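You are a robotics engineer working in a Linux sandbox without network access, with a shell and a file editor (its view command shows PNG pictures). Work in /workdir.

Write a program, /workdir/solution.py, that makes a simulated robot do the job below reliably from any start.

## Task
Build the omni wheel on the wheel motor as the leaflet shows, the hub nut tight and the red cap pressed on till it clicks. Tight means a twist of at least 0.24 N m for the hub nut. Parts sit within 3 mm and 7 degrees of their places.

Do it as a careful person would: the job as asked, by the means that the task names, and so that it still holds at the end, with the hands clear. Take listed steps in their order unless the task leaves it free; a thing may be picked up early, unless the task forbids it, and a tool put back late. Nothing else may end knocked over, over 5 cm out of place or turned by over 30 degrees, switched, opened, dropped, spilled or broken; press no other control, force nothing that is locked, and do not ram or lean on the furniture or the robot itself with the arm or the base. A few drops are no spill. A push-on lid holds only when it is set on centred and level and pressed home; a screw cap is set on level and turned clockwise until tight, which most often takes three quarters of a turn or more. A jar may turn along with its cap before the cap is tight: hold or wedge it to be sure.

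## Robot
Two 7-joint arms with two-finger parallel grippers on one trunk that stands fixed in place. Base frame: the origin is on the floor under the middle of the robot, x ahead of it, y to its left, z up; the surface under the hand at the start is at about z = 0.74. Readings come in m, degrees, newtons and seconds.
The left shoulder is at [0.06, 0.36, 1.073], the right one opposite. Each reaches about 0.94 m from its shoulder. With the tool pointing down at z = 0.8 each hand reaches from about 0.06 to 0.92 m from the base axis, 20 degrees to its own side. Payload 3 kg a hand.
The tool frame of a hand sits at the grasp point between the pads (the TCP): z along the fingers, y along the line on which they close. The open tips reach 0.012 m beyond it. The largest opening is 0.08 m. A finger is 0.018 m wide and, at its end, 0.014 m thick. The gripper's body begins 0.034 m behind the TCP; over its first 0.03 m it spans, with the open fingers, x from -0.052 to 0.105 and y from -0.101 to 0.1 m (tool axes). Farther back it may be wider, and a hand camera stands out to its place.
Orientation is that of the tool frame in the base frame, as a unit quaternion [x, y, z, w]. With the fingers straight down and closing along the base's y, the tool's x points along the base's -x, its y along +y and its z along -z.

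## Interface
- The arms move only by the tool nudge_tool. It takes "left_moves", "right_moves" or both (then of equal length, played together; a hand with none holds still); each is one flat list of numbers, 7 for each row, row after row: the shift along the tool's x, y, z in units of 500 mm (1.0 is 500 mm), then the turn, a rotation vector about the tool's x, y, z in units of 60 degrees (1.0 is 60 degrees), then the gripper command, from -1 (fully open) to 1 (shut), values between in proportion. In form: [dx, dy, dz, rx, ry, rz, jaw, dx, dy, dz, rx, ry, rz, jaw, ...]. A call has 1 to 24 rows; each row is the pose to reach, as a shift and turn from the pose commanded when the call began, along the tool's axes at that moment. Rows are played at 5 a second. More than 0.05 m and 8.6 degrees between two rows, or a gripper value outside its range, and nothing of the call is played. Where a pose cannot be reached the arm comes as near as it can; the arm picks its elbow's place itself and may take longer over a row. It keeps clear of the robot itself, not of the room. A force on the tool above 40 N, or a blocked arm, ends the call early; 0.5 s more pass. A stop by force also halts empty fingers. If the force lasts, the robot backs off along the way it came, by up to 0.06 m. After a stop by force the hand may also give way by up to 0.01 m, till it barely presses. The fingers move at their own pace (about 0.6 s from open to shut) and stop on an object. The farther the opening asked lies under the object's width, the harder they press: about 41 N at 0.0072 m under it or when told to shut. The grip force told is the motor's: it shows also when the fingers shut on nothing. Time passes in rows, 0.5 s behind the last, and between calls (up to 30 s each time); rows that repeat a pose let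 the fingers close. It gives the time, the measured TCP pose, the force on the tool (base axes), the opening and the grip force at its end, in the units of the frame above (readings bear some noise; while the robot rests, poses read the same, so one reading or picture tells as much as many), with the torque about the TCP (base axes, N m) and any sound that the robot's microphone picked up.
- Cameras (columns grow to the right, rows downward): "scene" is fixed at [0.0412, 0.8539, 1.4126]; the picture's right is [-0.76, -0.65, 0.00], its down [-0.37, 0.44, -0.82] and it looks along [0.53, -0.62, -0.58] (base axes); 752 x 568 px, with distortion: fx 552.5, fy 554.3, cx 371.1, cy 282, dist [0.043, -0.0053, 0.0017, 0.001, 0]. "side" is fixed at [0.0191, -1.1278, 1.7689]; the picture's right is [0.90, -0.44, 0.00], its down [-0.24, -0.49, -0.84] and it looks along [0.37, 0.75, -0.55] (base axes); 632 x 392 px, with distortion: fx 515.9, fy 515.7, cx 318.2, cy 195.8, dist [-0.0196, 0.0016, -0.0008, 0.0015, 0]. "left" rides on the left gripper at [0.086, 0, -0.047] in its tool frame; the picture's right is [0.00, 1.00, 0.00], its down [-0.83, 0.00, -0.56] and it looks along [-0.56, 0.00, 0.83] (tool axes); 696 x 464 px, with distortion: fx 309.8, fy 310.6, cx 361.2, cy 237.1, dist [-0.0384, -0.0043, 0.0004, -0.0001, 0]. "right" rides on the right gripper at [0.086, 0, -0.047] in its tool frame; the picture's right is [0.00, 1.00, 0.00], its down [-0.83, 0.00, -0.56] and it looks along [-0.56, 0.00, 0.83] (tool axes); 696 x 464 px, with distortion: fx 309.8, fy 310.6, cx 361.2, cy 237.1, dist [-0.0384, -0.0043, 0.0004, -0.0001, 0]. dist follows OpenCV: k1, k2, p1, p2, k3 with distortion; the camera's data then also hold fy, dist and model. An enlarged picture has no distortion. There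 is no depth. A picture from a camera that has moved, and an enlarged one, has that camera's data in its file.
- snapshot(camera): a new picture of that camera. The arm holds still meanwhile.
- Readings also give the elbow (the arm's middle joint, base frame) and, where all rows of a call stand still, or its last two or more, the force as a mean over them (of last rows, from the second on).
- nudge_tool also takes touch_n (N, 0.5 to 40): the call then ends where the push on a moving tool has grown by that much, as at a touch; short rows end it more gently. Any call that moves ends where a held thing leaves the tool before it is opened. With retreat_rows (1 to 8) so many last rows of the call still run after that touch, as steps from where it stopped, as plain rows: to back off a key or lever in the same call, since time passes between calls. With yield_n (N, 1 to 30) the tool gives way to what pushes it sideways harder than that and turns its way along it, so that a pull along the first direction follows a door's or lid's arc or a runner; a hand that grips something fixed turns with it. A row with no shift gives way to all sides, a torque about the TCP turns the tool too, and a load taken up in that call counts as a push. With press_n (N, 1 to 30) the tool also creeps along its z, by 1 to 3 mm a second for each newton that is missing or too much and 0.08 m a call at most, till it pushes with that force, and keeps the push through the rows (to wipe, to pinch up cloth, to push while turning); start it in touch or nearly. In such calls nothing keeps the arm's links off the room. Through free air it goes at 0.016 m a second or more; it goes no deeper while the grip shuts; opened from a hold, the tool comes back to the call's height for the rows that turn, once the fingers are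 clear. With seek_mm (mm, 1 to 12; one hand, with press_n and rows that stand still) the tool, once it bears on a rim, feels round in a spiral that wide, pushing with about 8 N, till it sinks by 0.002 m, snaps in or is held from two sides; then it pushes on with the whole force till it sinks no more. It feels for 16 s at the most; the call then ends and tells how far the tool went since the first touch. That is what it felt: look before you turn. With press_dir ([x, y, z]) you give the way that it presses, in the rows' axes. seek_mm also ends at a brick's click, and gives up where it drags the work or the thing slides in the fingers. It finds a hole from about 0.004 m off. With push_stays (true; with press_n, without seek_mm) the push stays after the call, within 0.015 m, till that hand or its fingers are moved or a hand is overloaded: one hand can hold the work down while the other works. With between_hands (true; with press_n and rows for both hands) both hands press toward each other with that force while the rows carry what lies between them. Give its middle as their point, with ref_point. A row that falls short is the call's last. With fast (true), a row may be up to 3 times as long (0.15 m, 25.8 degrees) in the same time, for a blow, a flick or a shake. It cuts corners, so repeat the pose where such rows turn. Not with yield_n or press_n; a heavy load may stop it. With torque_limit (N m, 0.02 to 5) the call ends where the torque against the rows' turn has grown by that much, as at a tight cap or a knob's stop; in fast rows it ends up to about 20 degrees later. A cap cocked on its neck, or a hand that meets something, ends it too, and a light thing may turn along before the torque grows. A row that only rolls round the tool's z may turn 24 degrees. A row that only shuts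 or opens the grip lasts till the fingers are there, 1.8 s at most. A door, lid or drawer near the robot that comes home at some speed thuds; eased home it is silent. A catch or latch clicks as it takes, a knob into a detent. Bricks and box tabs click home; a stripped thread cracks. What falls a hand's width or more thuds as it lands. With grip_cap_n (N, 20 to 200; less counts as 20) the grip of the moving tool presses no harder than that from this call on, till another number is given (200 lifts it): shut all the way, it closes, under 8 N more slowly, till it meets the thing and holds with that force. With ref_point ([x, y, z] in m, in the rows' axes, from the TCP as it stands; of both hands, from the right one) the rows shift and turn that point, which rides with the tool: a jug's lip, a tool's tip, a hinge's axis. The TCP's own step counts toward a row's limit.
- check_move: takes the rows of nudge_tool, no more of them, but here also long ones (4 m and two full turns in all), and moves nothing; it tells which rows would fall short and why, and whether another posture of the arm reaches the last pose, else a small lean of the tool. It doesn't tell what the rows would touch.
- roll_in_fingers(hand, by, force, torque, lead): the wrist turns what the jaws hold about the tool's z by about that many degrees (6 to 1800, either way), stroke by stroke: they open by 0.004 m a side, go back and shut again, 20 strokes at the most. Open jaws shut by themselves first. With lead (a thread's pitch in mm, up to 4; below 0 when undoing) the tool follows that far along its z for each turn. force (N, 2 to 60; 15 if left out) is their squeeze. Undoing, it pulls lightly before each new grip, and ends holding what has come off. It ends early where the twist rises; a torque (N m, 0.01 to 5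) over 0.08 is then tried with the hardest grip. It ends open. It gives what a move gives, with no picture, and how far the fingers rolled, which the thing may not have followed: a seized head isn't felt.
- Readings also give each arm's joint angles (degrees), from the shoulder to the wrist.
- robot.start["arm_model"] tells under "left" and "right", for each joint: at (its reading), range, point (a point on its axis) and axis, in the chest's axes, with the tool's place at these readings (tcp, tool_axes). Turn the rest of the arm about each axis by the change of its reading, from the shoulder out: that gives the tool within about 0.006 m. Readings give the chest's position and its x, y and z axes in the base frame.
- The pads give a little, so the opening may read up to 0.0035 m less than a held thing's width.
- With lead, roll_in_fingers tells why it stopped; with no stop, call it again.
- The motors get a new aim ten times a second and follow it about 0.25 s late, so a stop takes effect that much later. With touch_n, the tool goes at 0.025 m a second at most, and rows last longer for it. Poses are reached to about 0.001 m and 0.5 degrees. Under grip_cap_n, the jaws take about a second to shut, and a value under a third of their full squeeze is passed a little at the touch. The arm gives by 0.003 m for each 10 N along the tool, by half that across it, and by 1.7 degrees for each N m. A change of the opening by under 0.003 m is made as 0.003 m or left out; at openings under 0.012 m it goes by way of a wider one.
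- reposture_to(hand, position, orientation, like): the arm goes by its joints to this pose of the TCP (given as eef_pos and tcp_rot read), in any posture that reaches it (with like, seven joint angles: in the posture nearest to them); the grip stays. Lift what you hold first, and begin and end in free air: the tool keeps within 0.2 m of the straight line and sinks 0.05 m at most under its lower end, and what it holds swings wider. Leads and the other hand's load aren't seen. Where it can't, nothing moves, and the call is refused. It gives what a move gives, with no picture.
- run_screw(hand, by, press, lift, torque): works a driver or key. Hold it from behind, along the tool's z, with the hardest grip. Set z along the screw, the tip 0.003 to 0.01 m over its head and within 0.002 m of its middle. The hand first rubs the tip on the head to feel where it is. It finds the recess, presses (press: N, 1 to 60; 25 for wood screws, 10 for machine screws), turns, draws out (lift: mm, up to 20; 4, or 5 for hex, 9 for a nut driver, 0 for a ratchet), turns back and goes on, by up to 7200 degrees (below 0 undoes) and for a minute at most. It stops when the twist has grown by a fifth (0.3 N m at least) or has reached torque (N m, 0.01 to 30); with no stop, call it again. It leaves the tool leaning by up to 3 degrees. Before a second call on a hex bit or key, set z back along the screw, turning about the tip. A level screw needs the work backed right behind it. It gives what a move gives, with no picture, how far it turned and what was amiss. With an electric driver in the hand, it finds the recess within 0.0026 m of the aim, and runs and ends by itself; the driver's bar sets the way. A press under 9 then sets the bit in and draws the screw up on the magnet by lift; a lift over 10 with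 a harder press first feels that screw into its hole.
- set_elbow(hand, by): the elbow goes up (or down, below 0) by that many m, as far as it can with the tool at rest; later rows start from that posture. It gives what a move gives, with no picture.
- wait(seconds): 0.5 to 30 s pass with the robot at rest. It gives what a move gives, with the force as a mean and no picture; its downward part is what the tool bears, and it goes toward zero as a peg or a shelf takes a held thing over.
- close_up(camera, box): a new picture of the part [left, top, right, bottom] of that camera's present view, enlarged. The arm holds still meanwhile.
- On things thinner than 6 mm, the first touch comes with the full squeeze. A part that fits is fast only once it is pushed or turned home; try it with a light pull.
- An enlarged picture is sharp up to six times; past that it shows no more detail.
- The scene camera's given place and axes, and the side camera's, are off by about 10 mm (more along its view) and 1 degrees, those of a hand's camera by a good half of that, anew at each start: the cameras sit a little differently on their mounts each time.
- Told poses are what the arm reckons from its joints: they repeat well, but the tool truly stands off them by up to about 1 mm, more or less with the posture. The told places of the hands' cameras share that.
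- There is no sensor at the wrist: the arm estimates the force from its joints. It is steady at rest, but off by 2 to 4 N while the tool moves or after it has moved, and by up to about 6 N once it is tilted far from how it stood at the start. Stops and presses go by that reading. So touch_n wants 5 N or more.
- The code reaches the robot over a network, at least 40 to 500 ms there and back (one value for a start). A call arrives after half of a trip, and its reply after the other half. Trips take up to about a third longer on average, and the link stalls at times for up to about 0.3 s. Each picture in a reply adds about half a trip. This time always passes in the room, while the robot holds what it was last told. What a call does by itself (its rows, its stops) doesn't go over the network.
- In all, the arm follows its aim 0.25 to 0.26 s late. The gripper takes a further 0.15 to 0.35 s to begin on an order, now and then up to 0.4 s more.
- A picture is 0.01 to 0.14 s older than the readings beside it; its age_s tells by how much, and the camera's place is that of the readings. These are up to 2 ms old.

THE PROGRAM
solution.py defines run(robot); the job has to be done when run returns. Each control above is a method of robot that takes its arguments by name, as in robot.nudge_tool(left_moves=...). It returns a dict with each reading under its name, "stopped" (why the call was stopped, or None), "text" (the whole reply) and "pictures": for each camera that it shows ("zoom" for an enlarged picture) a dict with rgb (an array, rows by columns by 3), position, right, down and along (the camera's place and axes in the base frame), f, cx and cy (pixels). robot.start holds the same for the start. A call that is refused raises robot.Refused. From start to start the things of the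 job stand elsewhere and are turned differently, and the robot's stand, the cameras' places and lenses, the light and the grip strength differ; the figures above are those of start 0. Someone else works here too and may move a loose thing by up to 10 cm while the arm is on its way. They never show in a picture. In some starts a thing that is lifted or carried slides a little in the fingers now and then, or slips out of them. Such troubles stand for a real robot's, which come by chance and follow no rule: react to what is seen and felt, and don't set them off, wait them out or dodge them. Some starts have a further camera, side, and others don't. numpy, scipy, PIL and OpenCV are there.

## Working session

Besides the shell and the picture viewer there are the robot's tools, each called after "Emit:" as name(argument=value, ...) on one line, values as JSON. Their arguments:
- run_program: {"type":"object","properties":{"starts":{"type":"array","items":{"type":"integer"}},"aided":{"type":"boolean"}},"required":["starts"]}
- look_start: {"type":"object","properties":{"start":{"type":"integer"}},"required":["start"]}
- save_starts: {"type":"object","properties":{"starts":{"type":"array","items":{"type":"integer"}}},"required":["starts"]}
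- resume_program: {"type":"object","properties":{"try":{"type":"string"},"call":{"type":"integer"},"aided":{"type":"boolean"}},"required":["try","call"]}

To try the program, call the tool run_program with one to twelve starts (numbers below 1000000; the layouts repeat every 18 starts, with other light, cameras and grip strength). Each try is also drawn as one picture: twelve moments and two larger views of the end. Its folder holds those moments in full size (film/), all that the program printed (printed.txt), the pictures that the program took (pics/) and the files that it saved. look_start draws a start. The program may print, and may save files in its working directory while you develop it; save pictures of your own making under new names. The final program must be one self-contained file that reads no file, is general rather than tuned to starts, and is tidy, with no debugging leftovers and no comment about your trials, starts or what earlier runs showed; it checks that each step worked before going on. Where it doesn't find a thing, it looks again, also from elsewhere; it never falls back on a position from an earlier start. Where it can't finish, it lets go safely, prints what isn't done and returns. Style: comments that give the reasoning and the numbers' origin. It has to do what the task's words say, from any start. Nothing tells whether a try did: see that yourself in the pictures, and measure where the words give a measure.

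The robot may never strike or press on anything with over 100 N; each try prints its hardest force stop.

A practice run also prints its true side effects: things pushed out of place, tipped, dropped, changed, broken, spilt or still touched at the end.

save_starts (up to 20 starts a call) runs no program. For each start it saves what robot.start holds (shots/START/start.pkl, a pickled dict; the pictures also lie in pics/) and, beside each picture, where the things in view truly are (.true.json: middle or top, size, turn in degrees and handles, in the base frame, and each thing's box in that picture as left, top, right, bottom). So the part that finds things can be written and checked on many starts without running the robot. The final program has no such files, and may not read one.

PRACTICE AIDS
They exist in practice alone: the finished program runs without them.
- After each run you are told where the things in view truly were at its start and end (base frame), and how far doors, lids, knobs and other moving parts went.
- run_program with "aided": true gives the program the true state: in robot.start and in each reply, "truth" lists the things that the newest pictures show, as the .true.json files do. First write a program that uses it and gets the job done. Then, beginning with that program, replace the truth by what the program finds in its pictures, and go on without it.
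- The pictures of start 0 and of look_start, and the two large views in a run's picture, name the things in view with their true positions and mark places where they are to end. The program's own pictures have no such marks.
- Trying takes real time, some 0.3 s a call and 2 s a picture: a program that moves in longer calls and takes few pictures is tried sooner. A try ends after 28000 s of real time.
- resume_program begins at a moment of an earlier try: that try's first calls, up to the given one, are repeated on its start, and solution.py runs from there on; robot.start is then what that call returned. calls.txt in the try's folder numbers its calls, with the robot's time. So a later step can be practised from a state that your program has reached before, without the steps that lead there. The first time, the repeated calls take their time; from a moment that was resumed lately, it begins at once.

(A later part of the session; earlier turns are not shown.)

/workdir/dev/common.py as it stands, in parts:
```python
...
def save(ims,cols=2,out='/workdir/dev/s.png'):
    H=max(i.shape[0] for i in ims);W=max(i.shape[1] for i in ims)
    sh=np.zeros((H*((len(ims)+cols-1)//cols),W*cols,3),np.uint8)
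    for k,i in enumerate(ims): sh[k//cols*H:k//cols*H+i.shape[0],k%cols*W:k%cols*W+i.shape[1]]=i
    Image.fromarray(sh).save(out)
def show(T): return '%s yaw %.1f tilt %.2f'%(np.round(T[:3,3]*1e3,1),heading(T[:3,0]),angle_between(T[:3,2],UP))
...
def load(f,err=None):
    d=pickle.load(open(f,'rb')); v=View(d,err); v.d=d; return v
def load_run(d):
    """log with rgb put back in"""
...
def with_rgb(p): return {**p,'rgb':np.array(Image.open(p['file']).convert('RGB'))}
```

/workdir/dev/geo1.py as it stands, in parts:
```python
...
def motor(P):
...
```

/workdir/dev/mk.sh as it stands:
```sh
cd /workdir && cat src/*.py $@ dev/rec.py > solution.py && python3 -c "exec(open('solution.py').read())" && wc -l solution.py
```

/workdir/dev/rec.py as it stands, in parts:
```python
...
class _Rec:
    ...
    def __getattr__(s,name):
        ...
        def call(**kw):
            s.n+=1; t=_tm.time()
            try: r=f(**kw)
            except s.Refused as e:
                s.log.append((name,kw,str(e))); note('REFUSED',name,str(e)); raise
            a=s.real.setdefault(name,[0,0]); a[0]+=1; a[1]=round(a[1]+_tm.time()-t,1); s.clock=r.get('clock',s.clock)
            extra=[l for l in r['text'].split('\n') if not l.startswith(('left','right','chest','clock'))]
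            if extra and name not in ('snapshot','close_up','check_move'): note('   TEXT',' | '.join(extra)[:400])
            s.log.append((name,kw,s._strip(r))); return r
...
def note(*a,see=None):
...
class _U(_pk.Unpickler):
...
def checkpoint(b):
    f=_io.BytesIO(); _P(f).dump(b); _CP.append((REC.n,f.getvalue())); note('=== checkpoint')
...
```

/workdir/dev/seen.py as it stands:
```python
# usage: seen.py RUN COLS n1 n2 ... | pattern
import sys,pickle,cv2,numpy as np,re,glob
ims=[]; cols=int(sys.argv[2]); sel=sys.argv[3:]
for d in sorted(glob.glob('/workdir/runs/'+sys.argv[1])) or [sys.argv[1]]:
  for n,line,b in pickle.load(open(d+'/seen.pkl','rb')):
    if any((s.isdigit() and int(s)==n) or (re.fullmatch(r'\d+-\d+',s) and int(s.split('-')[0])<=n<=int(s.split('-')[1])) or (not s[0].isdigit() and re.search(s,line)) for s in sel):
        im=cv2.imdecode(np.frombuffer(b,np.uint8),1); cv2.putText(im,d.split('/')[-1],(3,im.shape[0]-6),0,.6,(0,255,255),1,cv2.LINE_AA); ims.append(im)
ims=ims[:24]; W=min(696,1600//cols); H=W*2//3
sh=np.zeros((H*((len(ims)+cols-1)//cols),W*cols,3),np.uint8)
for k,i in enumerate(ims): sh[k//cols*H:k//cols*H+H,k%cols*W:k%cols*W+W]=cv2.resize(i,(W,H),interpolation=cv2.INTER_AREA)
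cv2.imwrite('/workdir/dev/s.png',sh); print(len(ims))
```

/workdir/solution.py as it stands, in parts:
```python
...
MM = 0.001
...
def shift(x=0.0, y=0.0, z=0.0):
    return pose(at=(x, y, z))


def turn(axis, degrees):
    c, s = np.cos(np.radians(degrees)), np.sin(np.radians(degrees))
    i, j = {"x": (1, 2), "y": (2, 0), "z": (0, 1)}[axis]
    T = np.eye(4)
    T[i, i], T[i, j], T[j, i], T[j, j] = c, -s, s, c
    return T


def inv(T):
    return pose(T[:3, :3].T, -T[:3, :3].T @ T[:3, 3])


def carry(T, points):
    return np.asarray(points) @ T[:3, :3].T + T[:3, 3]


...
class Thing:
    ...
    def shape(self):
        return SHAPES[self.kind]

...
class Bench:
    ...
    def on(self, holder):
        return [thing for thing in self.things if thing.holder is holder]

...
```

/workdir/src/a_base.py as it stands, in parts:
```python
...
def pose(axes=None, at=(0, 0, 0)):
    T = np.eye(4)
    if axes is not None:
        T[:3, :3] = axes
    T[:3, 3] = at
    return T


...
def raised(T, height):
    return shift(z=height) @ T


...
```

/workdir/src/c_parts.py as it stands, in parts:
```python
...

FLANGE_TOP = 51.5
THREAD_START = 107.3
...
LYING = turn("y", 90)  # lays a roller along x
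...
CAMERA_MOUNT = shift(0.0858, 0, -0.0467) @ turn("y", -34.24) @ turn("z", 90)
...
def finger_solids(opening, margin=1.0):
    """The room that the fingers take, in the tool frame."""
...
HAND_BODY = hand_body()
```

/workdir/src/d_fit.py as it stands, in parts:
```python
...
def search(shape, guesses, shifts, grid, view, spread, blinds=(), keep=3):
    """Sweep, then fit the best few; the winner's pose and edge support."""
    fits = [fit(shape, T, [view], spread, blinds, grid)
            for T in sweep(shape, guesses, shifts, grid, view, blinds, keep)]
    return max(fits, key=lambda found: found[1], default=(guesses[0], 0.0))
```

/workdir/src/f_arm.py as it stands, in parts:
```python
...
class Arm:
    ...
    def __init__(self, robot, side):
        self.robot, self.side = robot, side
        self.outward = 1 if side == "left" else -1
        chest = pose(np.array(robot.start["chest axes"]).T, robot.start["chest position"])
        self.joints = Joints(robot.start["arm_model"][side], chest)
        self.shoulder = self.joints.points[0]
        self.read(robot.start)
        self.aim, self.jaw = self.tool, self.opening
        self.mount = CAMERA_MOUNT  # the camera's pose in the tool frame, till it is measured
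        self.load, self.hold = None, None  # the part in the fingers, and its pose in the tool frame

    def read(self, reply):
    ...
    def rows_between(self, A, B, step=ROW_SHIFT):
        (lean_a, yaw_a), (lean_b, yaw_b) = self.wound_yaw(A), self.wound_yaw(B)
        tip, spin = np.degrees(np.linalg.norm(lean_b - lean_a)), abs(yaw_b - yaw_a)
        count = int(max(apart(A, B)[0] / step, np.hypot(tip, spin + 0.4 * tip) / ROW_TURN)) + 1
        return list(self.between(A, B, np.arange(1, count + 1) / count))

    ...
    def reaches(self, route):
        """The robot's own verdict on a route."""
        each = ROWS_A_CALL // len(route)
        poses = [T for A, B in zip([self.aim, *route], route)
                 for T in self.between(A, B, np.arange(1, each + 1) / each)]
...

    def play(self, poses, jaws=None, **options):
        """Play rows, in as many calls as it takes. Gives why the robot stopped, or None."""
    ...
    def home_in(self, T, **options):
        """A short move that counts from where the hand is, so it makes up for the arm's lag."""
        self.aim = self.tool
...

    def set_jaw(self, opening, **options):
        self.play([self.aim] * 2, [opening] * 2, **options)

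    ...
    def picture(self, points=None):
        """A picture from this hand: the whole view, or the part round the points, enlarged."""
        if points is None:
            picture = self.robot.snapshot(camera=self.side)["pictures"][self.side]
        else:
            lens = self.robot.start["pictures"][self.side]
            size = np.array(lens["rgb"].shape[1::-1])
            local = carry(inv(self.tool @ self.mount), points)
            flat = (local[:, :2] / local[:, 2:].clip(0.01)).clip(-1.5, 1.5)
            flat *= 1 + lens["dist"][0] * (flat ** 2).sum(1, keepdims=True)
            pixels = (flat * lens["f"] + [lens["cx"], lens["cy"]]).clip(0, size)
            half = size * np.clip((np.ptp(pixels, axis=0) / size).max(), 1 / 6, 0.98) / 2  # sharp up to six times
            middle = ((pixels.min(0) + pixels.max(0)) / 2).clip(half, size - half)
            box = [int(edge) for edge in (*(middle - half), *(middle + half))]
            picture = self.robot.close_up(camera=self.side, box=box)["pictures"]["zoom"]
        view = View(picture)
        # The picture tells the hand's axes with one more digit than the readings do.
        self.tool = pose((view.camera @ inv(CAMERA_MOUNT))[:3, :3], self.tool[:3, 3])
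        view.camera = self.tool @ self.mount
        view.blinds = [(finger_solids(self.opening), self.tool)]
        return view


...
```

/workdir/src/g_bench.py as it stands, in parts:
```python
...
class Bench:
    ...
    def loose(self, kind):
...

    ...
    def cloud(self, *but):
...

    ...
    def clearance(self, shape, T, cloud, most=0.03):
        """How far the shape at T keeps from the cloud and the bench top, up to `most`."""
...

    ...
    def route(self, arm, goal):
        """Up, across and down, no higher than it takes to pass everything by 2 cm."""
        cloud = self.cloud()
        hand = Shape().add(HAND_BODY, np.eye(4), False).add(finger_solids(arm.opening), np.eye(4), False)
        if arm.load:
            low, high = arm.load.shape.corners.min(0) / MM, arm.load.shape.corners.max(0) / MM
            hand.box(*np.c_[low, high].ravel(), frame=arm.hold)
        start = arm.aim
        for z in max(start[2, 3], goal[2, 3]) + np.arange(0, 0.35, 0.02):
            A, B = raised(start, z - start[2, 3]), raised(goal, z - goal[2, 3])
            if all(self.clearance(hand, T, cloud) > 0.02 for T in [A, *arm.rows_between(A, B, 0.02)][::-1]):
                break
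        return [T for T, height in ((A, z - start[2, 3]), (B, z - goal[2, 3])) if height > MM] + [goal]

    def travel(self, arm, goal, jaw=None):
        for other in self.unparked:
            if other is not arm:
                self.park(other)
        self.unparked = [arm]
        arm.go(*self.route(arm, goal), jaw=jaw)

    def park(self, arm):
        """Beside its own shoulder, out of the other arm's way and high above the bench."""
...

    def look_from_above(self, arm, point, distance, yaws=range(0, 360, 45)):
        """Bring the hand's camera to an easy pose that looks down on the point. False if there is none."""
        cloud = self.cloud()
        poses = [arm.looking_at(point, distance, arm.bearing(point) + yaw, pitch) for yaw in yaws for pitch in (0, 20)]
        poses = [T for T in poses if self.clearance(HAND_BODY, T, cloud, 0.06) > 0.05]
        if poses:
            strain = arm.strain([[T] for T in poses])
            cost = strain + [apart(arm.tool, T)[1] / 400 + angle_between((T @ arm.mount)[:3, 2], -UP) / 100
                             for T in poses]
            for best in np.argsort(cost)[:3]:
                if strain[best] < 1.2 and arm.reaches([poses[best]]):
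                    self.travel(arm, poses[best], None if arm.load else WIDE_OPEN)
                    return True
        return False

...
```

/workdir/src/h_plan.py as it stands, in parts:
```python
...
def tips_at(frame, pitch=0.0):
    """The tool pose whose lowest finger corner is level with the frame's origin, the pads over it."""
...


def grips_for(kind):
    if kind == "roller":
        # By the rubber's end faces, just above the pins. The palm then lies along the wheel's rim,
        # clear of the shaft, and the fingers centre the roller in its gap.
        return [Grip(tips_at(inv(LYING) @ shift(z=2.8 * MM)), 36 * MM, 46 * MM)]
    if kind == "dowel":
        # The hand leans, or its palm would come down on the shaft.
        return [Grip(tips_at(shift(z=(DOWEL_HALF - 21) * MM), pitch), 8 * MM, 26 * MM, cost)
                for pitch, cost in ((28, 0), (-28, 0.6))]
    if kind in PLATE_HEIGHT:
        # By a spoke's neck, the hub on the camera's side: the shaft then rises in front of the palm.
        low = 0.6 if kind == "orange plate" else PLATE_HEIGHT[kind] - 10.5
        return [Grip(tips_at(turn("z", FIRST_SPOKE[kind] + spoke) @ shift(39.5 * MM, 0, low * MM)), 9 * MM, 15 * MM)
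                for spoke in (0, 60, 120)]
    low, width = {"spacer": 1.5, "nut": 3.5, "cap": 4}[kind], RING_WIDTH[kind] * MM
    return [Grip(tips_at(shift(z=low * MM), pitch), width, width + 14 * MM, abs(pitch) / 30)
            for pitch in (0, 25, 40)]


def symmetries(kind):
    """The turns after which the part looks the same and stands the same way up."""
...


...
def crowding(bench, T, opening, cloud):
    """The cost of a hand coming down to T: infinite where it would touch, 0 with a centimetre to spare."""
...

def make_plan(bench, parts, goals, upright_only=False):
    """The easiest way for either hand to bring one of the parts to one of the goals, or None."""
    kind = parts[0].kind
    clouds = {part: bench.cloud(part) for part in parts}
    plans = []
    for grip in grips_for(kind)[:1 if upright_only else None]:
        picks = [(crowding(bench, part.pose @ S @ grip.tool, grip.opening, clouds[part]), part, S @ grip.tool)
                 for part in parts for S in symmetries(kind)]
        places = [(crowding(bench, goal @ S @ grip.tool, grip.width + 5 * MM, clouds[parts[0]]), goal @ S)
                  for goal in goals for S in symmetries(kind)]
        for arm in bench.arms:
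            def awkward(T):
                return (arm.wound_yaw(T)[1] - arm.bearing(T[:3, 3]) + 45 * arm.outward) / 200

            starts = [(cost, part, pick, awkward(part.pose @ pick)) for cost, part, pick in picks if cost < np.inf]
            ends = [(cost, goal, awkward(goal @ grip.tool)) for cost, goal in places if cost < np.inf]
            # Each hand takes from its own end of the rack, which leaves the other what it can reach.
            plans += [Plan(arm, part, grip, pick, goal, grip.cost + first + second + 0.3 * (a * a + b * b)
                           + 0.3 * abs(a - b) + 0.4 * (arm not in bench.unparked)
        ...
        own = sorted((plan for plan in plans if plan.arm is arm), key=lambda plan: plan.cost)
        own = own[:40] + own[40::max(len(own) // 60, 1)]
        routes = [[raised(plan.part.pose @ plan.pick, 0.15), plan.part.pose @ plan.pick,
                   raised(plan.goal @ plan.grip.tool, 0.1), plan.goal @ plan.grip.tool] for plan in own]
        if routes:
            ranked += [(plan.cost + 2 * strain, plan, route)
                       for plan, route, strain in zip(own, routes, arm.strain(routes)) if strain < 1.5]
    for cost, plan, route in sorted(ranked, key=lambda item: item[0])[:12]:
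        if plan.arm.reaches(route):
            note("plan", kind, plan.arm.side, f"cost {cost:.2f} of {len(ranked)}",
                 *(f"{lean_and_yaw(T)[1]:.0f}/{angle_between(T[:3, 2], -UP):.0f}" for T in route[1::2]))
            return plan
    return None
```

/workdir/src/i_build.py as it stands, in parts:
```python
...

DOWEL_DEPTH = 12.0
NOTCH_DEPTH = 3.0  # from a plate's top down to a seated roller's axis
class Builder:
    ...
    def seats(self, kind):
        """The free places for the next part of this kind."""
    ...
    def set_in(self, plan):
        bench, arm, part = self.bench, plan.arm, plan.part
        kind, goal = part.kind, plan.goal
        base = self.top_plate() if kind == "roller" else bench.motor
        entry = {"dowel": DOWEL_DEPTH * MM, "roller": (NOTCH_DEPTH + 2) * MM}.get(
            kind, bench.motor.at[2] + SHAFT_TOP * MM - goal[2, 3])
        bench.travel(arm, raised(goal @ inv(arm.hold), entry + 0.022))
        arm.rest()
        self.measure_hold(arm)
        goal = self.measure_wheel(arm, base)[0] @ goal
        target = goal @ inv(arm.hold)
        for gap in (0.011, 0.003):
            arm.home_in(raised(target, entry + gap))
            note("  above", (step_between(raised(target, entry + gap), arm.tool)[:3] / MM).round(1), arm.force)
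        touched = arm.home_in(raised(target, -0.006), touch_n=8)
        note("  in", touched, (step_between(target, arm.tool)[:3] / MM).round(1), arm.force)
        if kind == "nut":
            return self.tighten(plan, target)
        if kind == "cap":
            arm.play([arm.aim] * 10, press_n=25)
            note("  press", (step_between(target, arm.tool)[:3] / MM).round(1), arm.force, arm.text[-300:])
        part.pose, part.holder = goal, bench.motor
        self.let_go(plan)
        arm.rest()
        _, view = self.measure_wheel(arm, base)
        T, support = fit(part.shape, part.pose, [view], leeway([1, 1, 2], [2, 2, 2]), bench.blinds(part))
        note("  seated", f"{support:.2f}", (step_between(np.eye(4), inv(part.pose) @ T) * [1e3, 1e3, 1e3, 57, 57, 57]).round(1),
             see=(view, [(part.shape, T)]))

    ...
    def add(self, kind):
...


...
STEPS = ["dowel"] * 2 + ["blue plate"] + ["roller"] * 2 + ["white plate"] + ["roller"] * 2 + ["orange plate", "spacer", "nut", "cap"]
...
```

```bash
cd /workdir && python3 - <<'EOF'
p='/workdir/src/g_bench.py'; s=open(p).read()
s=s.replace('''        for z in max(start[2, 3], goal[2, 3]) + np.arange(0, 0.35, 0.02):
            A, B = raised(start, z - start[2, 3]), raised(goal, z - goal[2, 3])
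''','''        for z in min(start[2, 3], goal[2, 3]) + np.arange(0, 0.35, 0.02):
            A, B = (raised(T, max(z - T[2, 3], 0)) for T in (start, goal))
''')
open(p,'w').write(s)
p='/workdir/dev/rec.py'; s=open(p).read()
s=s.replace("('left','right','chest','clock')","('left_','right_','left joints allow','right joints allow','chest','clock')")
open(p,'w').write(s)
import pickle
print(pickle.load(open('/workdir/runs/006_start0/log.pkl','rb'))[6][2]['text'][280:900])
EOF
sh dev/mk.sh
```

```text
[0.3421, 0.29, 1.2229]
left hand out of reach, approached as far as the arm can: row 8 (row 8: the arm is stretched; short by 0.005 m and 0.0 degrees)
right_eef_pos: [0.3598, -0.5499, 1.1]
right_tcp_rot: [0.174, 0.985, 0.0, 0.001]
right_contact_force: [-0.5, 0.1, 2.4]
right_moment: [0.06, -0.14, 0.08]
right_opening: 0.08
right_gripper_force: 0.1
right_joint angles: [-5.3, -39.6, -23.5, 148.1, -15.6, 69.7, 1.7]
right_elbow: [-0.0849, -0.3799, 1.365]
left joints allow a turn about the tool's z of: [210.0, -120.0]
chest position: [-0.0001, 0.0002, 1.073]
chest axes: [[1.0, -0.0001, 0.0001], [0.0001, 1.0, -0.0001], [
1435 solution.py
```

Emit:
run_program(starts=[0])

```text
start 0: the program ran to its end; ended at 13 s after 10 calls; force stops 0; side effects: none; picture: runs/007_start0/film.png
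truly, at the start (base frame, m): blue star plate middle [0.691, 0.386, 0.746], turned 96.0 degrees; white star plate middle [0.584, 0.601, 0.751], turned -107.0 degrees; orange star plate middle [0.882, 0.511, 0.747], turned -74.0 degrees; rubber roller middle [0.514, 0.022, 0.759], turned 18.0 degrees; rubber roller middle [0.527, -0.018, 0.759], turned 18.0 degrees; rubber roller middle [0.539, -0.058, 0.759], turned 18.0 degrees; rubber roller middle [0.552, -0.098, 0.759], turned 18.0 degrees; rubber roller middle [0.565, -0.138, 0.759], turned 18.0 degrees; rubber roller middle [0.578, -0.178, 0.759], turned 18.0 degrees; rubber roller middle [0.579, 0.043, 0.759], turned 18.0 degrees; rubber roller middle [0.591, 0.003, 0.759], turned 18.0 degrees; rubber roller middle [0.604, -0.037, 0.759], turned 18.0 degrees; rubber roller middle [0.617, -0.077, 0.759], turned 18.0 degrees; rubber roller middle [0.63, -0.117, 0.759], turned 18.0 degrees; rubber roller middle [0.643, -0.157, 0.759], turned 18.0 degrees; drive dowel middle [0.818, -0.004, 0.772], turned -89.0 degrees
truly, at the end (base frame, m): blue star plate middle [0.691, 0.386, 0.746], turned 96.0 degrees; white star plate middle [0.584, 0.601, 0.751], turned -107.0 degrees; orange star plate middle [0.882, 0.511, 0.747], turned -74.0 degrees; rubber roller middle [0.514, 0.022, 0.759], turned 18.0 degrees; rubber roller middle [0.527, -0.018, 0.759], turned 18.0 degrees; rubber roller middle [0.539, -0.058, 0.759], turned 18.0 degrees; rubber roller middle [0.552, -0.098, 0.759], turned 18.0 degrees; rubber roller middle [0.565, -0.138, 0.759], turned 18.0 degrees; rubber roller middle [0.578, -0.178, 0.759], turned 18.0 degrees; rubber roller middle [0.579, 0.043, 0.759], turned 18.0 degrees; rubber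 roller middle [0.591, 0.003, 0.759], turned 18.0 degrees; rubber roller middle [0.604, -0.037, 0.759], turned 18.0 degrees; rubber roller middle [0.617, -0.077, 0.759], turned 18.0 degrees; rubber roller middle [0.63, -0.117, 0.759], turned 18.0 degrees; rubber roller middle [0.643, -0.157, 0.759], turned 18.0 degrees; drive dowel middle [0.818, -0.004, 0.772], turned -89.0 degrees
et_ready()
    ~~~~~~~~~~~~~~~~~^^
  File "solution.py", line 1215, in get_ready
    bench.calibrate(arm)
    ~~~~~~~~~~~~~~~^^^^^
  File "solution.py", line 1093, in calibrate
    raise Trouble(f"the {arm.side} camera can't be measured in")
<run_path>.Trouble: the right camera can't be measured in
```

```bash
cd /workdir && cat runs/007_start0/notes.txt
```

```text
4 5s spot motor merit 0.90 support 0.82 [723.7 189.2 739.9] y89.5 t0.6
4 5s leaflet 1.00 [917.7 187.6 744.5] y-0.3 t0.2
9 11s calibrate left 0.90 0.98
9 11s   mount [ 4.15  0.11 -1.35  0.46  0.31 -0.33] [715.6 189.4 738.3] y89.9 t0.0
10 11s CRASH Traceback (most recent call last):
  File "solution.py", line 1431, in run
    try: _run(REC)
         ~~~~^^^^^
  File "solution.py", line 1381, in run
    builder.get_ready()
    ~~~~~~~~~~~~~~~~~^^
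  File "solution.py", line 1215, in get_ready
    bench.calibrate(arm)
    ~~~~~~~~~~~~~~~^^^^^
  File "solution.py", line 1093, in calibrate
    raise Trouble(f"the {arm.side} camera can't be measured in")
<run_path>.Trouble: the right camera can't be measured in

10 11s real 16 cpu 3 {'nudge_tool': [3, 5.2], 'snapshot': [1, 1.5], 'close_up': [3, 3.6], 'check_move': [2, 2.4], 'wait': [1, 0.7]}
```

```bash
cd /workdir && python3 - <<'EOF'
import pickle
print(pickle.load(open('/workdir/runs/007_start0/log.pkl','rb'))[10][2]['text'])
p='/workdir/src/g_bench.py'; s=open(p).read()
s=s.replace('''    def travel(self, arm, goal, jaw=None):
        for other in self.unparked:
            if other is not arm:
                self.park(other)
        self.unparked = [arm]
''','''    def make_room(self, arm):
        for other in self.unparked:
            if other is not arm:
                self.park(other)

    def in_reach(self, arm, route):
        self.make_room(arm)
        return arm.reaches(route)

    def travel(self, arm, goal, jaw=None):
        self.make_room(arm)
        self.unparked = [arm]
''')
s=s.replace("arm.reaches([poses[best]])","self.in_reach(arm, [poses[best]])").replace("for pitch in (0, 20)]","for pitch in (-15, 0, 20)]")
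open(p,'w').write(s)
p='/workdir/src/h_plan.py'; s=open(p).read()
s=s.replace("plan.arm.reaches(route)","bench.in_reach(plan.arm, route)")
open(p,'w').write(s)
EOF
sh dev/mk.sh
```

```text
right hand would fall short: row 22, 23, 24 (row 22: the arm would meet the other arm; short by 0.034 m and 3.0 degrees; no clear posture reaches the last pose from here; it does with the tool turned by [30.0, -3.0, 0.0] degrees about the base axes)
1442 solution.py
```

Emit:
run_program(starts=[0])

```text
start 0: the program ran to its end; ended at 133 s after 95 calls; force stops 0; side effects: none; picture: runs/008_start0/film.png
truly, at the start (base frame, m): blue star plate middle [0.691, 0.386, 0.746], turned 96.0 degrees; white star plate middle [0.584, 0.601, 0.751], turned -107.0 degrees; orange star plate middle [0.882, 0.511, 0.747], turned -74.0 degrees; rubber roller middle [0.514, 0.022, 0.759], turned 18.0 degrees; rubber roller middle [0.527, -0.018, 0.759], turned 18.0 degrees; rubber roller middle [0.539, -0.058, 0.759], turned 18.0 degrees; rubber roller middle [0.552, -0.098, 0.759], turned 18.0 degrees; rubber roller middle [0.565, -0.138, 0.759], turned 18.0 degrees; rubber roller middle [0.578, -0.178, 0.759], turned 18.0 degrees; rubber roller middle [0.579, 0.043, 0.759], turned 18.0 degrees; rubber roller middle [0.591, 0.003, 0.759], turned 18.0 degrees; rubber roller middle [0.604, -0.037, 0.759], turned 18.0 degrees; rubber roller middle [0.617, -0.077, 0.759], turned 18.0 degrees; rubber roller middle [0.63, -0.117, 0.759], turned 18.0 degrees; rubber roller middle [0.643, -0.157, 0.759], turned 18.0 degrees; drive dowel middle [0.818, -0.004, 0.772], turned -89.0 degrees
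truly, at the end (base frame, m): blue star plate middle [0.715, 0.19, 0.798], turned 89.0 degrees; white star plate middle [0.584, 0.601, 0.751], turned -107.0 degrees; orange star plate middle [0.882, 0.511, 0.747], turned -74.0 degrees; rubber roller middle [0.514, 0.022, 0.759], turned 18.0 degrees; rubber roller middle [0.527, -0.018, 0.759], turned 18.0 degrees; rubber roller middle [0.539, -0.058, 0.759], turned 18.0 degrees; rubber roller middle [0.552, -0.098, 0.759], turned 18.0 degrees; rubber roller middle [0.565, -0.138, 0.759], turned 18.0 degrees; rubber roller middle [0.578, -0.178, 0.759], turned 18.0 degrees; rubber roller middle [0.579, 0.043, 0.759], turned 18.0 degrees; rubber roller middle [0.591, 0.003, 0.759], turned 18.0 degrees; rubber roller middle [0.604, -0.037, 0.759], turned 18.0 degrees; rubber roller middle [0.617, -0.077, 0.759], turned 18.0 degrees; rubber roller middle [0.63, -0.117, 0.759], turned 18.0 degrees; rubber roller middle [0.643, -0.157, 0.759], turned 18.0 degrees; drive dowel middle [0.715, 0.171, 0.81], turned -15.0 degrees
438, in run
    try: _run(REC)
         ~~~~^^^^^
  File "solution.py", line 1391, in run
    builder.add(kind)
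    ~~~~~~~~~~~^^^^^^
  File "solution.py", line 1377, in add
    raise Trouble(f"no hand can bring the {kind} to its place")
<run_path>.Trouble: no hand can bring the roller to its place
```

```bash
cd /workdir && cat runs/008_start0/notes.txt
```

```text
4 5s spot motor merit 0.90 support 0.82 [723.6 189.2 740. ] y89.5 t0.6
4 5s leaflet 1.00 [917.7 187.6 744.5] y-0.3 t0.2
9 11s calibrate left 0.89 0.97
9 11s   mount [ 4.16  0.14 -1.35  0.47  0.3  -0.32] [715.6 189.4 738.2] y89.9 t0.0
15 23s calibrate right 0.83 0.89
15 23s   mount [ 4.23  0.79 -1.74  0.02  0.07 -0.41] [714.1 190.5 740.2] y90.3 t0.0
19 27s spot block merit 0.88 support 0.82 [818.3 -23.1 740.2] y91.4 t0.5
19 27s   holds dowel 0.86
19 27s   holds dowel 0.85
20 27s spot rack merit 0.91 support 0.71 [577.6 -67.2 740.3] y18.1 t0.3
20 27s   holds roller 0.73
20 27s   holds roller 0.76
20 27s   holds roller 0.75
20 27s   holds roller 0.72
20 27s   holds roller 0.71
20 27s   holds roller 0.72
20 27s   holds roller 0.66
20 27s   holds roller 0.70
20 27s   holds roller 0.61
20 27s   holds roller 0.75
20 27s   holds roller 0.51
20 27s   holds roller 0.61
21 27s spot blue plate merit 0.47 support 0.88 [688.4 389.5 740.7] y96.7 t0.3
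22 27s spot white plate merit 0.30 support 0.09 [874. 775. 741.] y176.4 t0.3
23 27s spot spacer merit 0.89 support 0.93 [ 794.5 -160.6  739.8] y0.0 t0.1
24 27s spot nut merit 0.87 support 0.78 [734.6  71.6 742.8] y-0.0 t0.1
29 39s spot white plate merit 0.81 support 0.85 [584.4 601.4 739.9] y73.0 t0.2
30 39s spot orange plate merit 0.41 support 0.80 [883.3 510.9 738.8] y105.8 t0.1
31 39s spot cap merit 0.97 support 0.63 [773.1 272.5 741.2] y0.0 t0.1
31 39s === checkpoint
35 39s plan dowel left cost 1.69 of 34 -164/28 -90/28
39 52s   holder 0.78 [818.9 -26.2 740. ] y90.8 t0.3
39 52s   confirm 0.92 [818.5  -4.3 772.1] y90.8 t0.2 moved [ 0.1  0.  -0. ]
42 57s   down None [-0.1 -0.1 -0.1] [0.8 2.3 0.2]
43 58s   grip 7.0 40.5 [-0.2 -0.  -0.4] [0.9 2.4 0.3]
47 66s   hold 0.89 [ 0.1  0.  -0.5  0.1 -0.2  0.1]
48 66s   wheel motor 0.89 [715.3 189.1 739.3] y89.8 t0.1
49 68s   above [-0.2  0.4 -0. ] [0.5 1.3 2.8]
50 69s   above [ 0.5 -0.4 -0.5] [0.3 0.3 0.5]
51 70s    TEXT stopped in row 4 (left hand): the force on the tool changed by as much as was asked; the commanded pose now lies on the row's line, as far along as the tool got
51 70s   in stopped in row 4 (left hand): the force on the tool changed by as much as was asked; the commanded pose now lies on the row's line, as far along as the tool got [0.1 0.6 3.9] [1.6 2.3 1.2]
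55 74s   wheel motor 0.87 [715.3 189.3 739.2] y89.8 t0.1
55 74s   seated 0.00 [0. 0. 0. 0. 0. 0.]
55 74s === checkpoint
56 74s plan dowel left cost 2.29 of 16 -29/28 -90/28
59 82s   holder 0.87 [818.2 -26.2 739.8] y91.2 t0.2
59 82s   confirm 0.82 [818.5 -48.3 771.8] y91.2 t0.2 moved [-0. -0.  0.]
62 86s   down None [ 0.4 -0.  -0.4] [ 0.3 -0.1  0.9]
63 87s   grip 7.0 41.0 [-0.2 -0.1 -0.5] [-0.1 -0.8 -0.2]
67 94s   hold 0.51 [ 0.5  0.2 -0.5 -0.1 -1.2  0.1]
68 94s   wheel motor 0.88 [715.1 189.2 739.8] y89.7 t0.1
69 96s   above [-0.6  0.2 -0.7] [1.4 0.4 2.4]
70 97s   above [ 0.9 -0.1  1.1] [0.6 1.2 0.2]
71 99s    TEXT stopped in row 4 (left hand): the force on the tool changed by as much as was asked; the commanded pose now lies on the row's line, as far along as the tool got
71 99s   in stopped in row 4 (left hand): the force on the tool changed by as much as was asked; the commanded pose now lies on the row's line, as far along as the tool got [ 0.4 -0.1  2.8] [0.3 1.9 1.7]
75 103s   wheel motor 0.85 [715.2 189.5 739.7] y89.8 t0.1
75 103s   seated 0.40 [ 0.2  0.1  1.1 -1.9 -0.1 -0. ]
75 103s === checkpoint
76 103s plan blue plate left cost 1.18 of 12 -23/0 -30/0
79 110s   confirm 0.93 [691.3 385.8 740.1] y96.2 t0.1 moved [ 2.9 -3.7 -0.6]
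82 114s   down None [0.2 0.5 0.5] [-0.4  1.4  0.4]
83 115s   grip 9.0 41.1 [-0.   0.4  0.4] [-0.1  1.7  1.5]
87 121s   hold 0.83 [-2.  -0.   1.4  0.2 -2.2  0. ]
88 121s   wheel motor 0.84 [715.1 189.4 738.6] y89.8 t0.1
89 123s   above [ 0.2  0.4 -0.3] [ 1.7  1.  -0.8]
90 124s   above [-0.3 -0.1  0.5] [0.2 1.8 1.5]
91 129s    TEXT stopped in row 16 (left hand): the force on the tool changed by as much as was asked; the commanded pose now lies on the row's line, as far along as the tool got
91 129s   in stopped in row 16 (left hand): the force on the tool changed by as much as was asked; the commanded pose now lies on the row's line, as far along as the tool got [-0.1 -0.4  6. ] [0.  1.9 1.7]
95 133s   wheel motor 0.88 [714.9 189.3 739.8] y89.9 t0.1
95 133s   seated 0.81 [-0.1  0.1  0.8  0.1 -0.1 -0.4]
95 133s === checkpoint
95 133s CRASH Traceback (most recent call last):
  File "solution.py", line 1438, in run
    try: _run(REC)
         ~~~~^^^^^
  File "solution.py", line 1391, in run
    builder.add(kind)
    ~~~~~~~~~~~^^^^^^
  File "solution.py", line 1377, in add
    raise Trouble(f"no hand can bring the {kind} to its place")
<run_path>.Trouble: no hand can bring the roller to its place

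95 133s real 152 cpu 14 {'nudge_tool': [45, 81.3], 'snapshot': [3, 7.3], 'close_up': [26, 27.7], 'check_move': [10, 11.6], 'wait': [11, 10.1]}
```

```bash
cd /workdir && python3 dev/seen.py 008_start0 3 39 47 48 55 67 87 88
```

```text
9
```

View /workdir/dev/s.png

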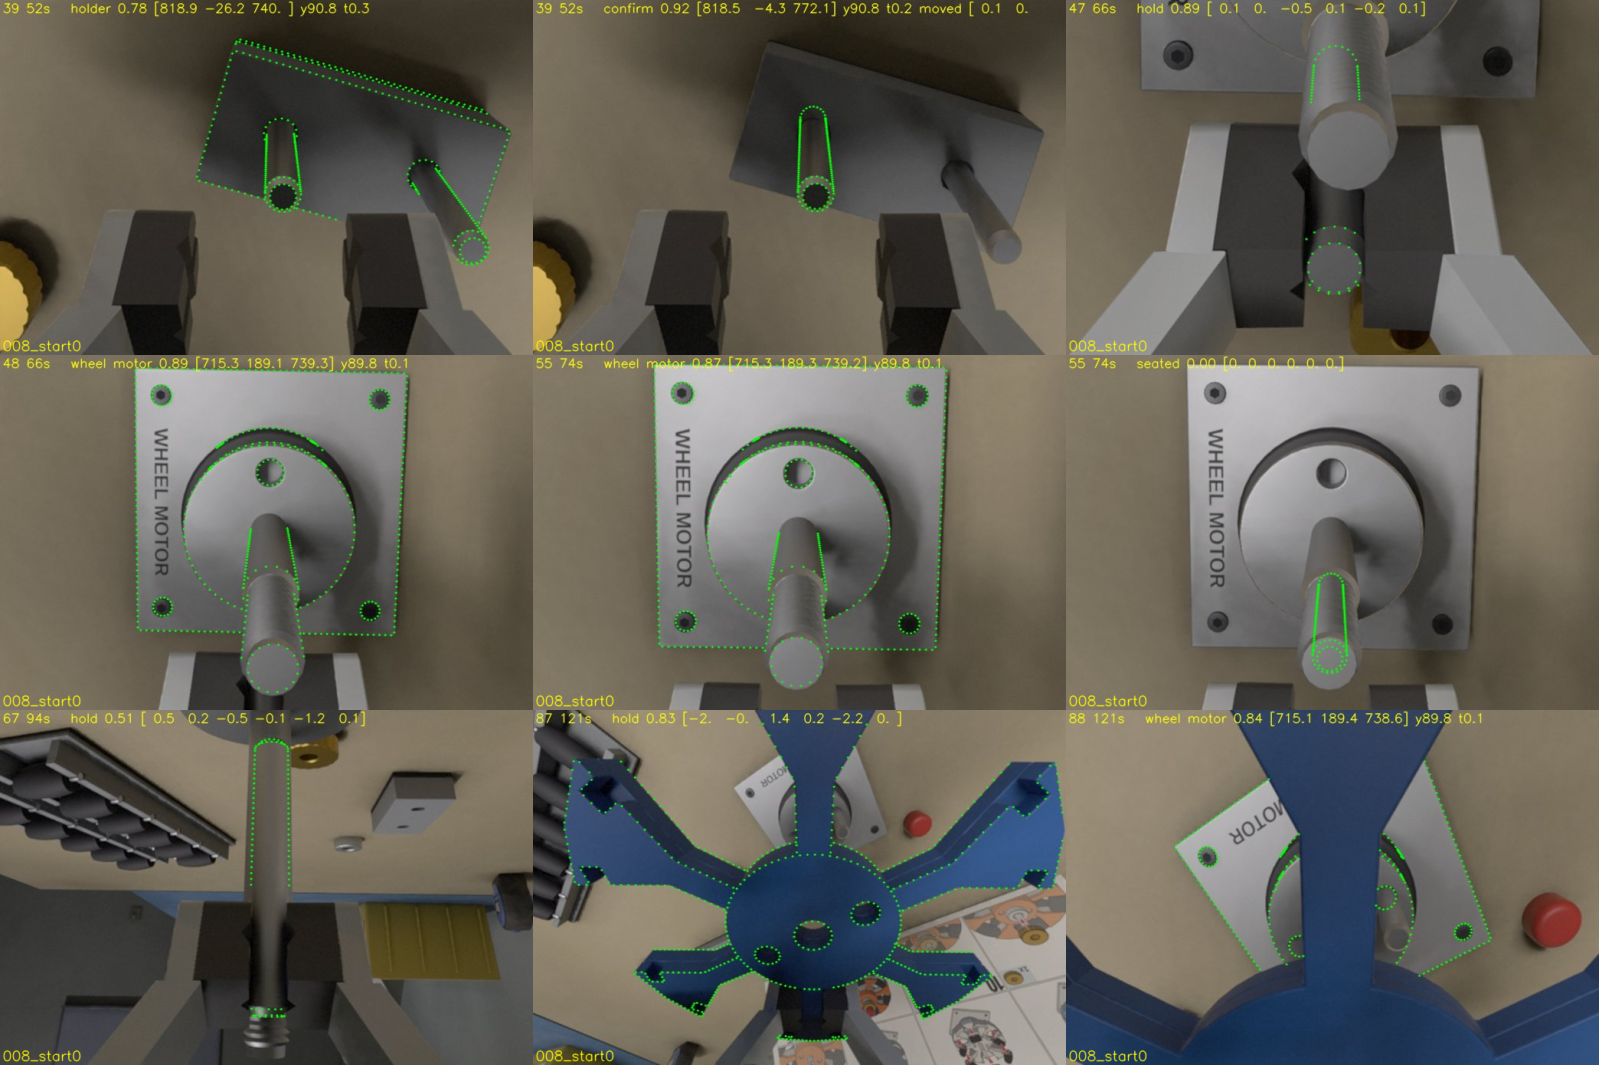

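```bash
cd /workdir && cat > dev/off.py <<'EOF'
# offline: state(run, call) gives the builder at a checkpoint with a replaying robot
exec(open('/workdir/dev/common.py').read())
exec(open('/workdir/dev/rec.py').read())
ECHO=True
class Diverged(BaseException): pass
class Replay:
    class Refused(Exception): pass
    def __init__(s,d,n=0):
        s.log=load_run(d); s.n=n; s.start=s.full(s.log[0][2])
    def full(s,r): return {**r,'pictures':{c:with_rgb(p) for c,p in r['pictures'].items()}}
    def __getattr__(s,name):
        def call(**kw):
            if name=='check_move':
                if s.n+1<len(s.log) and s.log[s.n+1][0]==name: s.n+=1; REC.n=s.n; return s.log[s.n][2]
                REC.n=s.n; return dict(text='every row is in reach',pictures={})
            s.n+=1
            while s.n<len(s.log) and s.log[s.n][0]=='check_move': s.n+=1
            REC.n=s.n
            if s.n>=len(s.log) or s.log[s.n][0]!=name: raise Diverged('%d wanted %s'%(s.n,name))
            r=s.log[s.n][2]
            if isinstance(r,str): raise s.Refused(r)
            return s.full(r)
        return call
def state(run,n=None):
    global REC
    d='/workdir/runs/'+run; cps=pickle.load(open(d+'/cp.pkl','rb'))
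    if n==0:
        REC=_Rec(Replay(d)); return Builder(REC)
    k,b=[c for c in cps if n is None or c[0]<=n][-1]
    REC=_Rec(Replay(d,k)); REC.n=k
    return _U(_io.BytesIO(b)).load()
def seen(pat='',cols=3):
    import re
    ims=[cv2.imdecode(np.frombuffer(b,np.uint8),1)[...,::-1] for n,l,b in _SEEN if re.search(pat,l)][:24]; W=min(696,1600//cols)
    save([cv2.resize(i,(W,W*2//3),interpolation=cv2.INTER_AREA) for i in ims],cols)
EOF
cat > dev/t.py <<'EOF'
exec(open('/workdir/dev/off.py').read())
b=state('008_start0'); B=b.bench; g=grips_for('roller')[0]
for T,op,c in [(p.pose@g.tool,g.opening,B.cloud(p)) for p in B.loose('roller')[:3]]+[(s@S@g.tool,g.width+.005,B.cloud()) for s in b.seats('roller')[:2] for S in symmetries('roller')]:
    print(show(T),[round(B.clearance(HAND_BODY,raised(T,h),c)*1e3,1) for h in (0,.025,.05)],B.clearance(finger_solids(op,0),raised(T,.002),c)*1e3,crowding(B,T,op,c))
print(REC._r.log[91][2]['text'][:200]);print(REC._r.log[92][2]['text'][:200])
EOF
python3 dev/t.py
```

```text
[ 577.8 -177.7  774.1] yaw -161.9 tilt 179.71 [np.float64(30.0), np.float64(30.0), np.float64(30.0)] -2.797495642613789 inf
[ 642.4 -156.6  774.3] yaw -161.9 tilt 179.71 [np.float64(30.0), np.float64(30.0), np.float64(30.0)] -2.797495642613678 inf
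[ 564.8 -137.8  774.2] yaw -161.9 tilt 179.71 [np.float64(30.0), np.float64(30.0), np.float64(30.0)] -2.797495642613678 inf
[745.6 135.5 815.1] yaw -150.2 tilt 179.88 [np.float64(-23.3), np.float64(-3.8), np.float64(21.2)] -0.026302404657943187 inf
[745.6 135.5 815.1] yaw 29.8 tilt 179.88 [np.float64(-23.3), np.float64(-3.8), np.float64(21.2)] -0.026302404658165232 inf
[776.9 189.2 815.1] yaw -90.2 tilt 179.88 [np.float64(-23.5), np.float64(-3.8), np.float64(21.2)] 1.799995897205798 inf
[776.9 189.2 815.1] yaw 89.8 tilt 179.88 [np.float64(-23.5), np.float64(-3.8), np.float64(21.2)] 1.799995897205798 inf
clock: 128.7
left_eef_pos: [0.7477, 0.1701, 0.81]
left_tcp_rot: [0.262, 0.965, 0.006, -0.019]
left_contact_force: [0.0, 1.9, 1.7]
left_moment: [-0.16, -0.11, 0.04]
left_opening: 0.0083
left_gripper_fo
clock: 130.2
left_eef_pos: [0.7477, 0.1701, 0.81]
left_tcp_rot: [0.262, 0.965, 0.006, -0.019]
left_contact_force: [0.1, 1.8, 2.1]
left_mean force: [0.02, 1.83, 2.12]
left_moment: [-0.15, -0.09, 0.04]
```

```bash
cd /workdir && python3 - <<'EOF'
p='/workdir/src/h_plan.py'; s=open(p).read()
s=s.replace('tips_at(inv(LYING) @ shift(z=2.8 * MM))','tips_at(inv(LYING) @ shift(z=2.8 * MM) @ turn("z", 90))')
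s=s.replace('''        places = [(crowding(bench, goal @ S @ grip.tool, grip.width + 5 * MM, clouds[parts[0]]), goal @ S)
''','''        places = [(crowding(bench, goal @ S @ grip.tool, grip.width + 5 * MM, clouds[parts[0]])
                   + (kind == "dowel" and in_line_with_shaft(bench, goal @ S @ grip.tool)), goal @ S)
''')
s=s.replace('''def make_plan(''','''def in_line_with_shaft(bench, T):
    """The hand's camera can't tell a dowel from the shaft behind it, nor see one behind the shaft."""
    return abs(carry(inv(T), bench.motor.at)[1]) < 9 * MM


def make_plan(''')
open(p,'w').write(s)
p='/workdir/src/f_arm.py'; s=open(p).read()
s=s.replace('''            lens = self.robot.start["pictures"][self.side]
            size = np.array(lens["rgb"].shape[1::-1])
''','''            lens, size = self.lens, self.picture_size
''')
s=s.replace('''        self.mount = CAMERA_MOUNT ''','''        self.lens = dict(robot.start["pictures"][side])
        self.picture_size = np.array(self.lens.pop("rgb").shape[1::-1])
        self.mount = CAMERA_MOUNT ''')
s=s.replace('''    def set_jaw(self''','''    def feel_down(self, T, touch=8):
        """Down to T and up to 4 mm past it, slowly at the end, till it touches. Gives the height over T."""
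        self.aim, near = self.tool, raised(T, min(4 * MM, self.tool[2, 3] - T[2, 3]))
        rows = self.rows_between(self.aim, near, 5 * MM) + self.rows_between(near, raised(T, -4 * MM), 1.4 * MM)
        self.play(rows, touch_n=touch)
        return self.tool[2, 3] - T[2, 3]

    def set_jaw(self''')
open(p,'w').write(s)
p='/workdir/src/i_build.py'; s=open(p).read()
s=s.replace("touched = arm.home_in(raised(target, -0.006), touch_n=8)","arm.feel_down(target)").replace('note("  in", touched,','note("  in",')
s=s.replace("DOWEL_DEPTH = 12.0","DOWEL_DEPTH = 10.0")
open(p,'w').write(s)
p='/workdir/src/c_parts.py'; s=open(p).read()
s=s.replace("FLANGE_TOP = 51.5","FLANGE_TOP = 51.8")
open(p,'w').write(s)
p='/workdir/dev/rec.py'; s=open(p).read()
s=s.replace("' | '.join(extra)[:400]","' | '.join(extra).replace(\"the force on the tool changed by as much as was asked; the commanded pose now lies on the row's line, as far along as the tool got\",'touch')[:400]")
open(p,'w').write(s)
EOF
cat > dev/mkres.py <<'EOF'
# mkres.py RUN CALL [main file] : build a solution.py that goes on from a checkpoint
import sys,pickle,base64,zlib,os
k,b=[c for c in pickle.load(open('/workdir/runs/%s/cp.pkl'%sys.argv[1],'rb')) if c[0]<=int(sys.argv[2])][-1]
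body=open(sys.argv[3]).read() if len(sys.argv)>3 else '''
def go_on(builder):
    for kind in STEPS[len(builder.bench.on(builder.bench.motor)):]:
        checkpoint(builder); builder.add(kind)
'''
open('/workdir/dev/_res.py','w').write(body+'''
def run(robot):
    import base64,zlib
    go_on(_U(_io.BytesIO(zlib.decompress(base64.b64decode(%r)))).load())
'''%base64.b64encode(zlib.compress(b)))
os.system('sh /workdir/dev/mk.sh dev/_res.py'); print('resume at call',k)
EOF
sh dev/mk.sh
```

```text
1456 solution.py
```

Emit:
run_program(starts=[0,3])

```text
start 0: the program ran to its end; ended at 344 s after 243 calls; force stops 0; side effects: none; picture: runs/009_start0/film.png
truly, at the start (base frame, m): blue star plate middle [0.691, 0.386, 0.746], turned 96.0 degrees; white star plate middle [0.584, 0.601, 0.751], turned -107.0 degrees; orange star plate middle [0.882, 0.511, 0.747], turned -74.0 degrees; rubber roller middle [0.514, 0.022, 0.759], turned 18.0 degrees; rubber roller middle [0.527, -0.018, 0.759], turned 18.0 degrees; rubber roller middle [0.539, -0.058, 0.759], turned 18.0 degrees; rubber roller middle [0.552, -0.098, 0.759], turned 18.0 degrees; rubber roller middle [0.565, -0.138, 0.759], turned 18.0 degrees; rubber roller middle [0.578, -0.178, 0.759], turned 18.0 degrees; rubber roller middle [0.579, 0.043, 0.759], turned 18.0 degrees; rubber roller middle [0.591, 0.003, 0.759], turned 18.0 degrees; rubber roller middle [0.604, -0.037, 0.759], turned 18.0 degrees; rubber roller middle [0.617, -0.077, 0.759], turned 18.0 degrees; rubber roller middle [0.63, -0.117, 0.759], turned 18.0 degrees; rubber roller middle [0.643, -0.157, 0.759], turned 18.0 degrees; drive dowel middle [0.818, -0.004, 0.772], turned -89.0 degrees
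truly, at the end (base frame, m): blue star plate middle [0.715, 0.19, 0.798], turned 90.0 degrees; white star plate middle [0.715, 0.19, 0.815], turned -90.0 degrees; orange star plate middle [0.715, 0.19, 0.833], turned -90.0 degrees; rubber roller middle [0.684, 0.243, 0.801], turned 30.0 degrees; rubber roller middle [0.653, 0.19, 0.801], turned 89.0 degrees; rubber roller middle [0.539, -0.058, 0.759], turned 18.0 degrees; rubber roller middle [0.552, -0.098, 0.759], turned 18.0 degrees; rubber roller middle [0.565, -0.138, 0.759], turned 18.0 degrees; rubber roller middle [0.578, -0.178, 0.759], turned 18.0 degrees; rubber roller middle [0.662, 0.221, 0.823], turned 59.0 degrees; rubber roller middle [0.715, 0.251, 0.823], turned 0.0 degrees; rubber roller middle [0.604, -0.037, 0.759], turned 18.0 degrees; rubber roller middle [0.617, -0.077, 0.759], turned 18.0 degrees; rubber roller middle [0.63, -0.117, 0.759], turned 18.0 degrees; rubber roller middle [0.643, -0.157, 0.759], turned 18.0 degrees; drive dowel middle [0.715, 0.171, 0.81], turned -15.0 degrees
e 1452, in run
    try: _run(REC)
         ~~~~^^^^^
  File "solution.py", line 1405, in run
    builder.add(kind)
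    ~~~~~~~~~~~^^^^^^
  File "solution.py", line 1391, in add
    raise Trouble(f"no hand can bring the {kind} to its place")
<run_path>.Trouble: no hand can bring the nut to its place

start 3: the program ran to its end; ended at 98 s after 63 calls; force stops 0; side effects: none; picture: runs/009_start3/film.png
truly, at the start (base frame, m): blue star plate middle [0.458, 0.175, 0.746], turned 85.0 degrees; white star plate middle [0.534, 0.472, 0.751], turned 91.0 degrees; orange star plate middle [0.668, 0.28, 0.747], turned -83.0 degrees; rubber roller middle [0.494, -0.147, 0.759], turned 8.0 degrees; rubber roller middle [0.5, -0.188, 0.759], turned 8.0 degrees; rubber roller middle [0.506, -0.23, 0.759], turned 8.0 degrees; rubber roller middle [0.512, -0.272, 0.759], turned 8.0 degrees; rubber roller middle [0.518, -0.313, 0.759], turned 8.0 degrees; rubber roller middle [0.524, -0.355, 0.759], turned 8.0 degrees; rubber roller middle [0.561, -0.137, 0.759], turned 8.0 degrees; rubber roller middle [0.567, -0.179, 0.759], turned 8.0 degrees; rubber roller middle [0.573, -0.22, 0.759], turned 8.0 degrees; rubber roller middle [0.579, -0.262, 0.759], turned 8.0 degrees; rubber roller middle [0.585, -0.303, 0.759], turned 8.0 degrees; rubber roller middle [0.591, -0.345, 0.759], turned 8.0 degrees; drive dowel middle [0.69, -0.14, 0.772], turned -59.0 degrees
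truly, at the end (base frame, m): blue star plate middle [0.458, 0.175, 0.746], turned 85.0 degrees; white star plate middle [0.534, 0.472, 0.751], turned 91.0 degrees; orange star plate middle [0.668, 0.28, 0.747], turned -83.0 degrees; rubber roller middle [0.494, -0.147, 0.759], turned 8.0 degrees; rubber roller middle [0.5, -0.188, 0.759], turned 8.0 degrees; rubber roller middle [0.506, -0.23, 0.759], turned 8.0 degrees; rubber roller middle [0.512, -0.272, 0.759], turned 8.0 degrees; rubber roller middle [0.518, -0.313, 0.759], turned 8.0 degrees; rubber roller middle [0.524, -0.355, 0.759], turned 8.0 degrees; rubber roller middle [0.561, -0.137, 0.759], turned 8.0 degrees; rubber roller middle [0.567, -0.179, 0.759], turned 8.0 degrees; rubber roller middle [0.573, -0.22, 0.759], turned 8.0 degrees; rubber roller middle [0.579, -0.262, 0.759], turned 8.0 degrees; rubber roller middle [0.585, -0.303, 0.759], turned 8.0 degrees; rubber roller middle [0.591, -0.345, 0.759], turned 8.0 degrees; drive dowel middle [0.565, 0.059, 0.81], turned -69.0 degrees
^^^^^^^^^^^^^^^^^^^^^^^^^^^^^^^
  File "solution.py", line 829, in go
    raise Trouble(f"the {self.side} arm stopped on its way: {stopped}")
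<run_path>.Trouble: the right arm stopped on its way: stopped in row 4 (right hand): the held thing left the tool; the commanded pose is now the measured one
```

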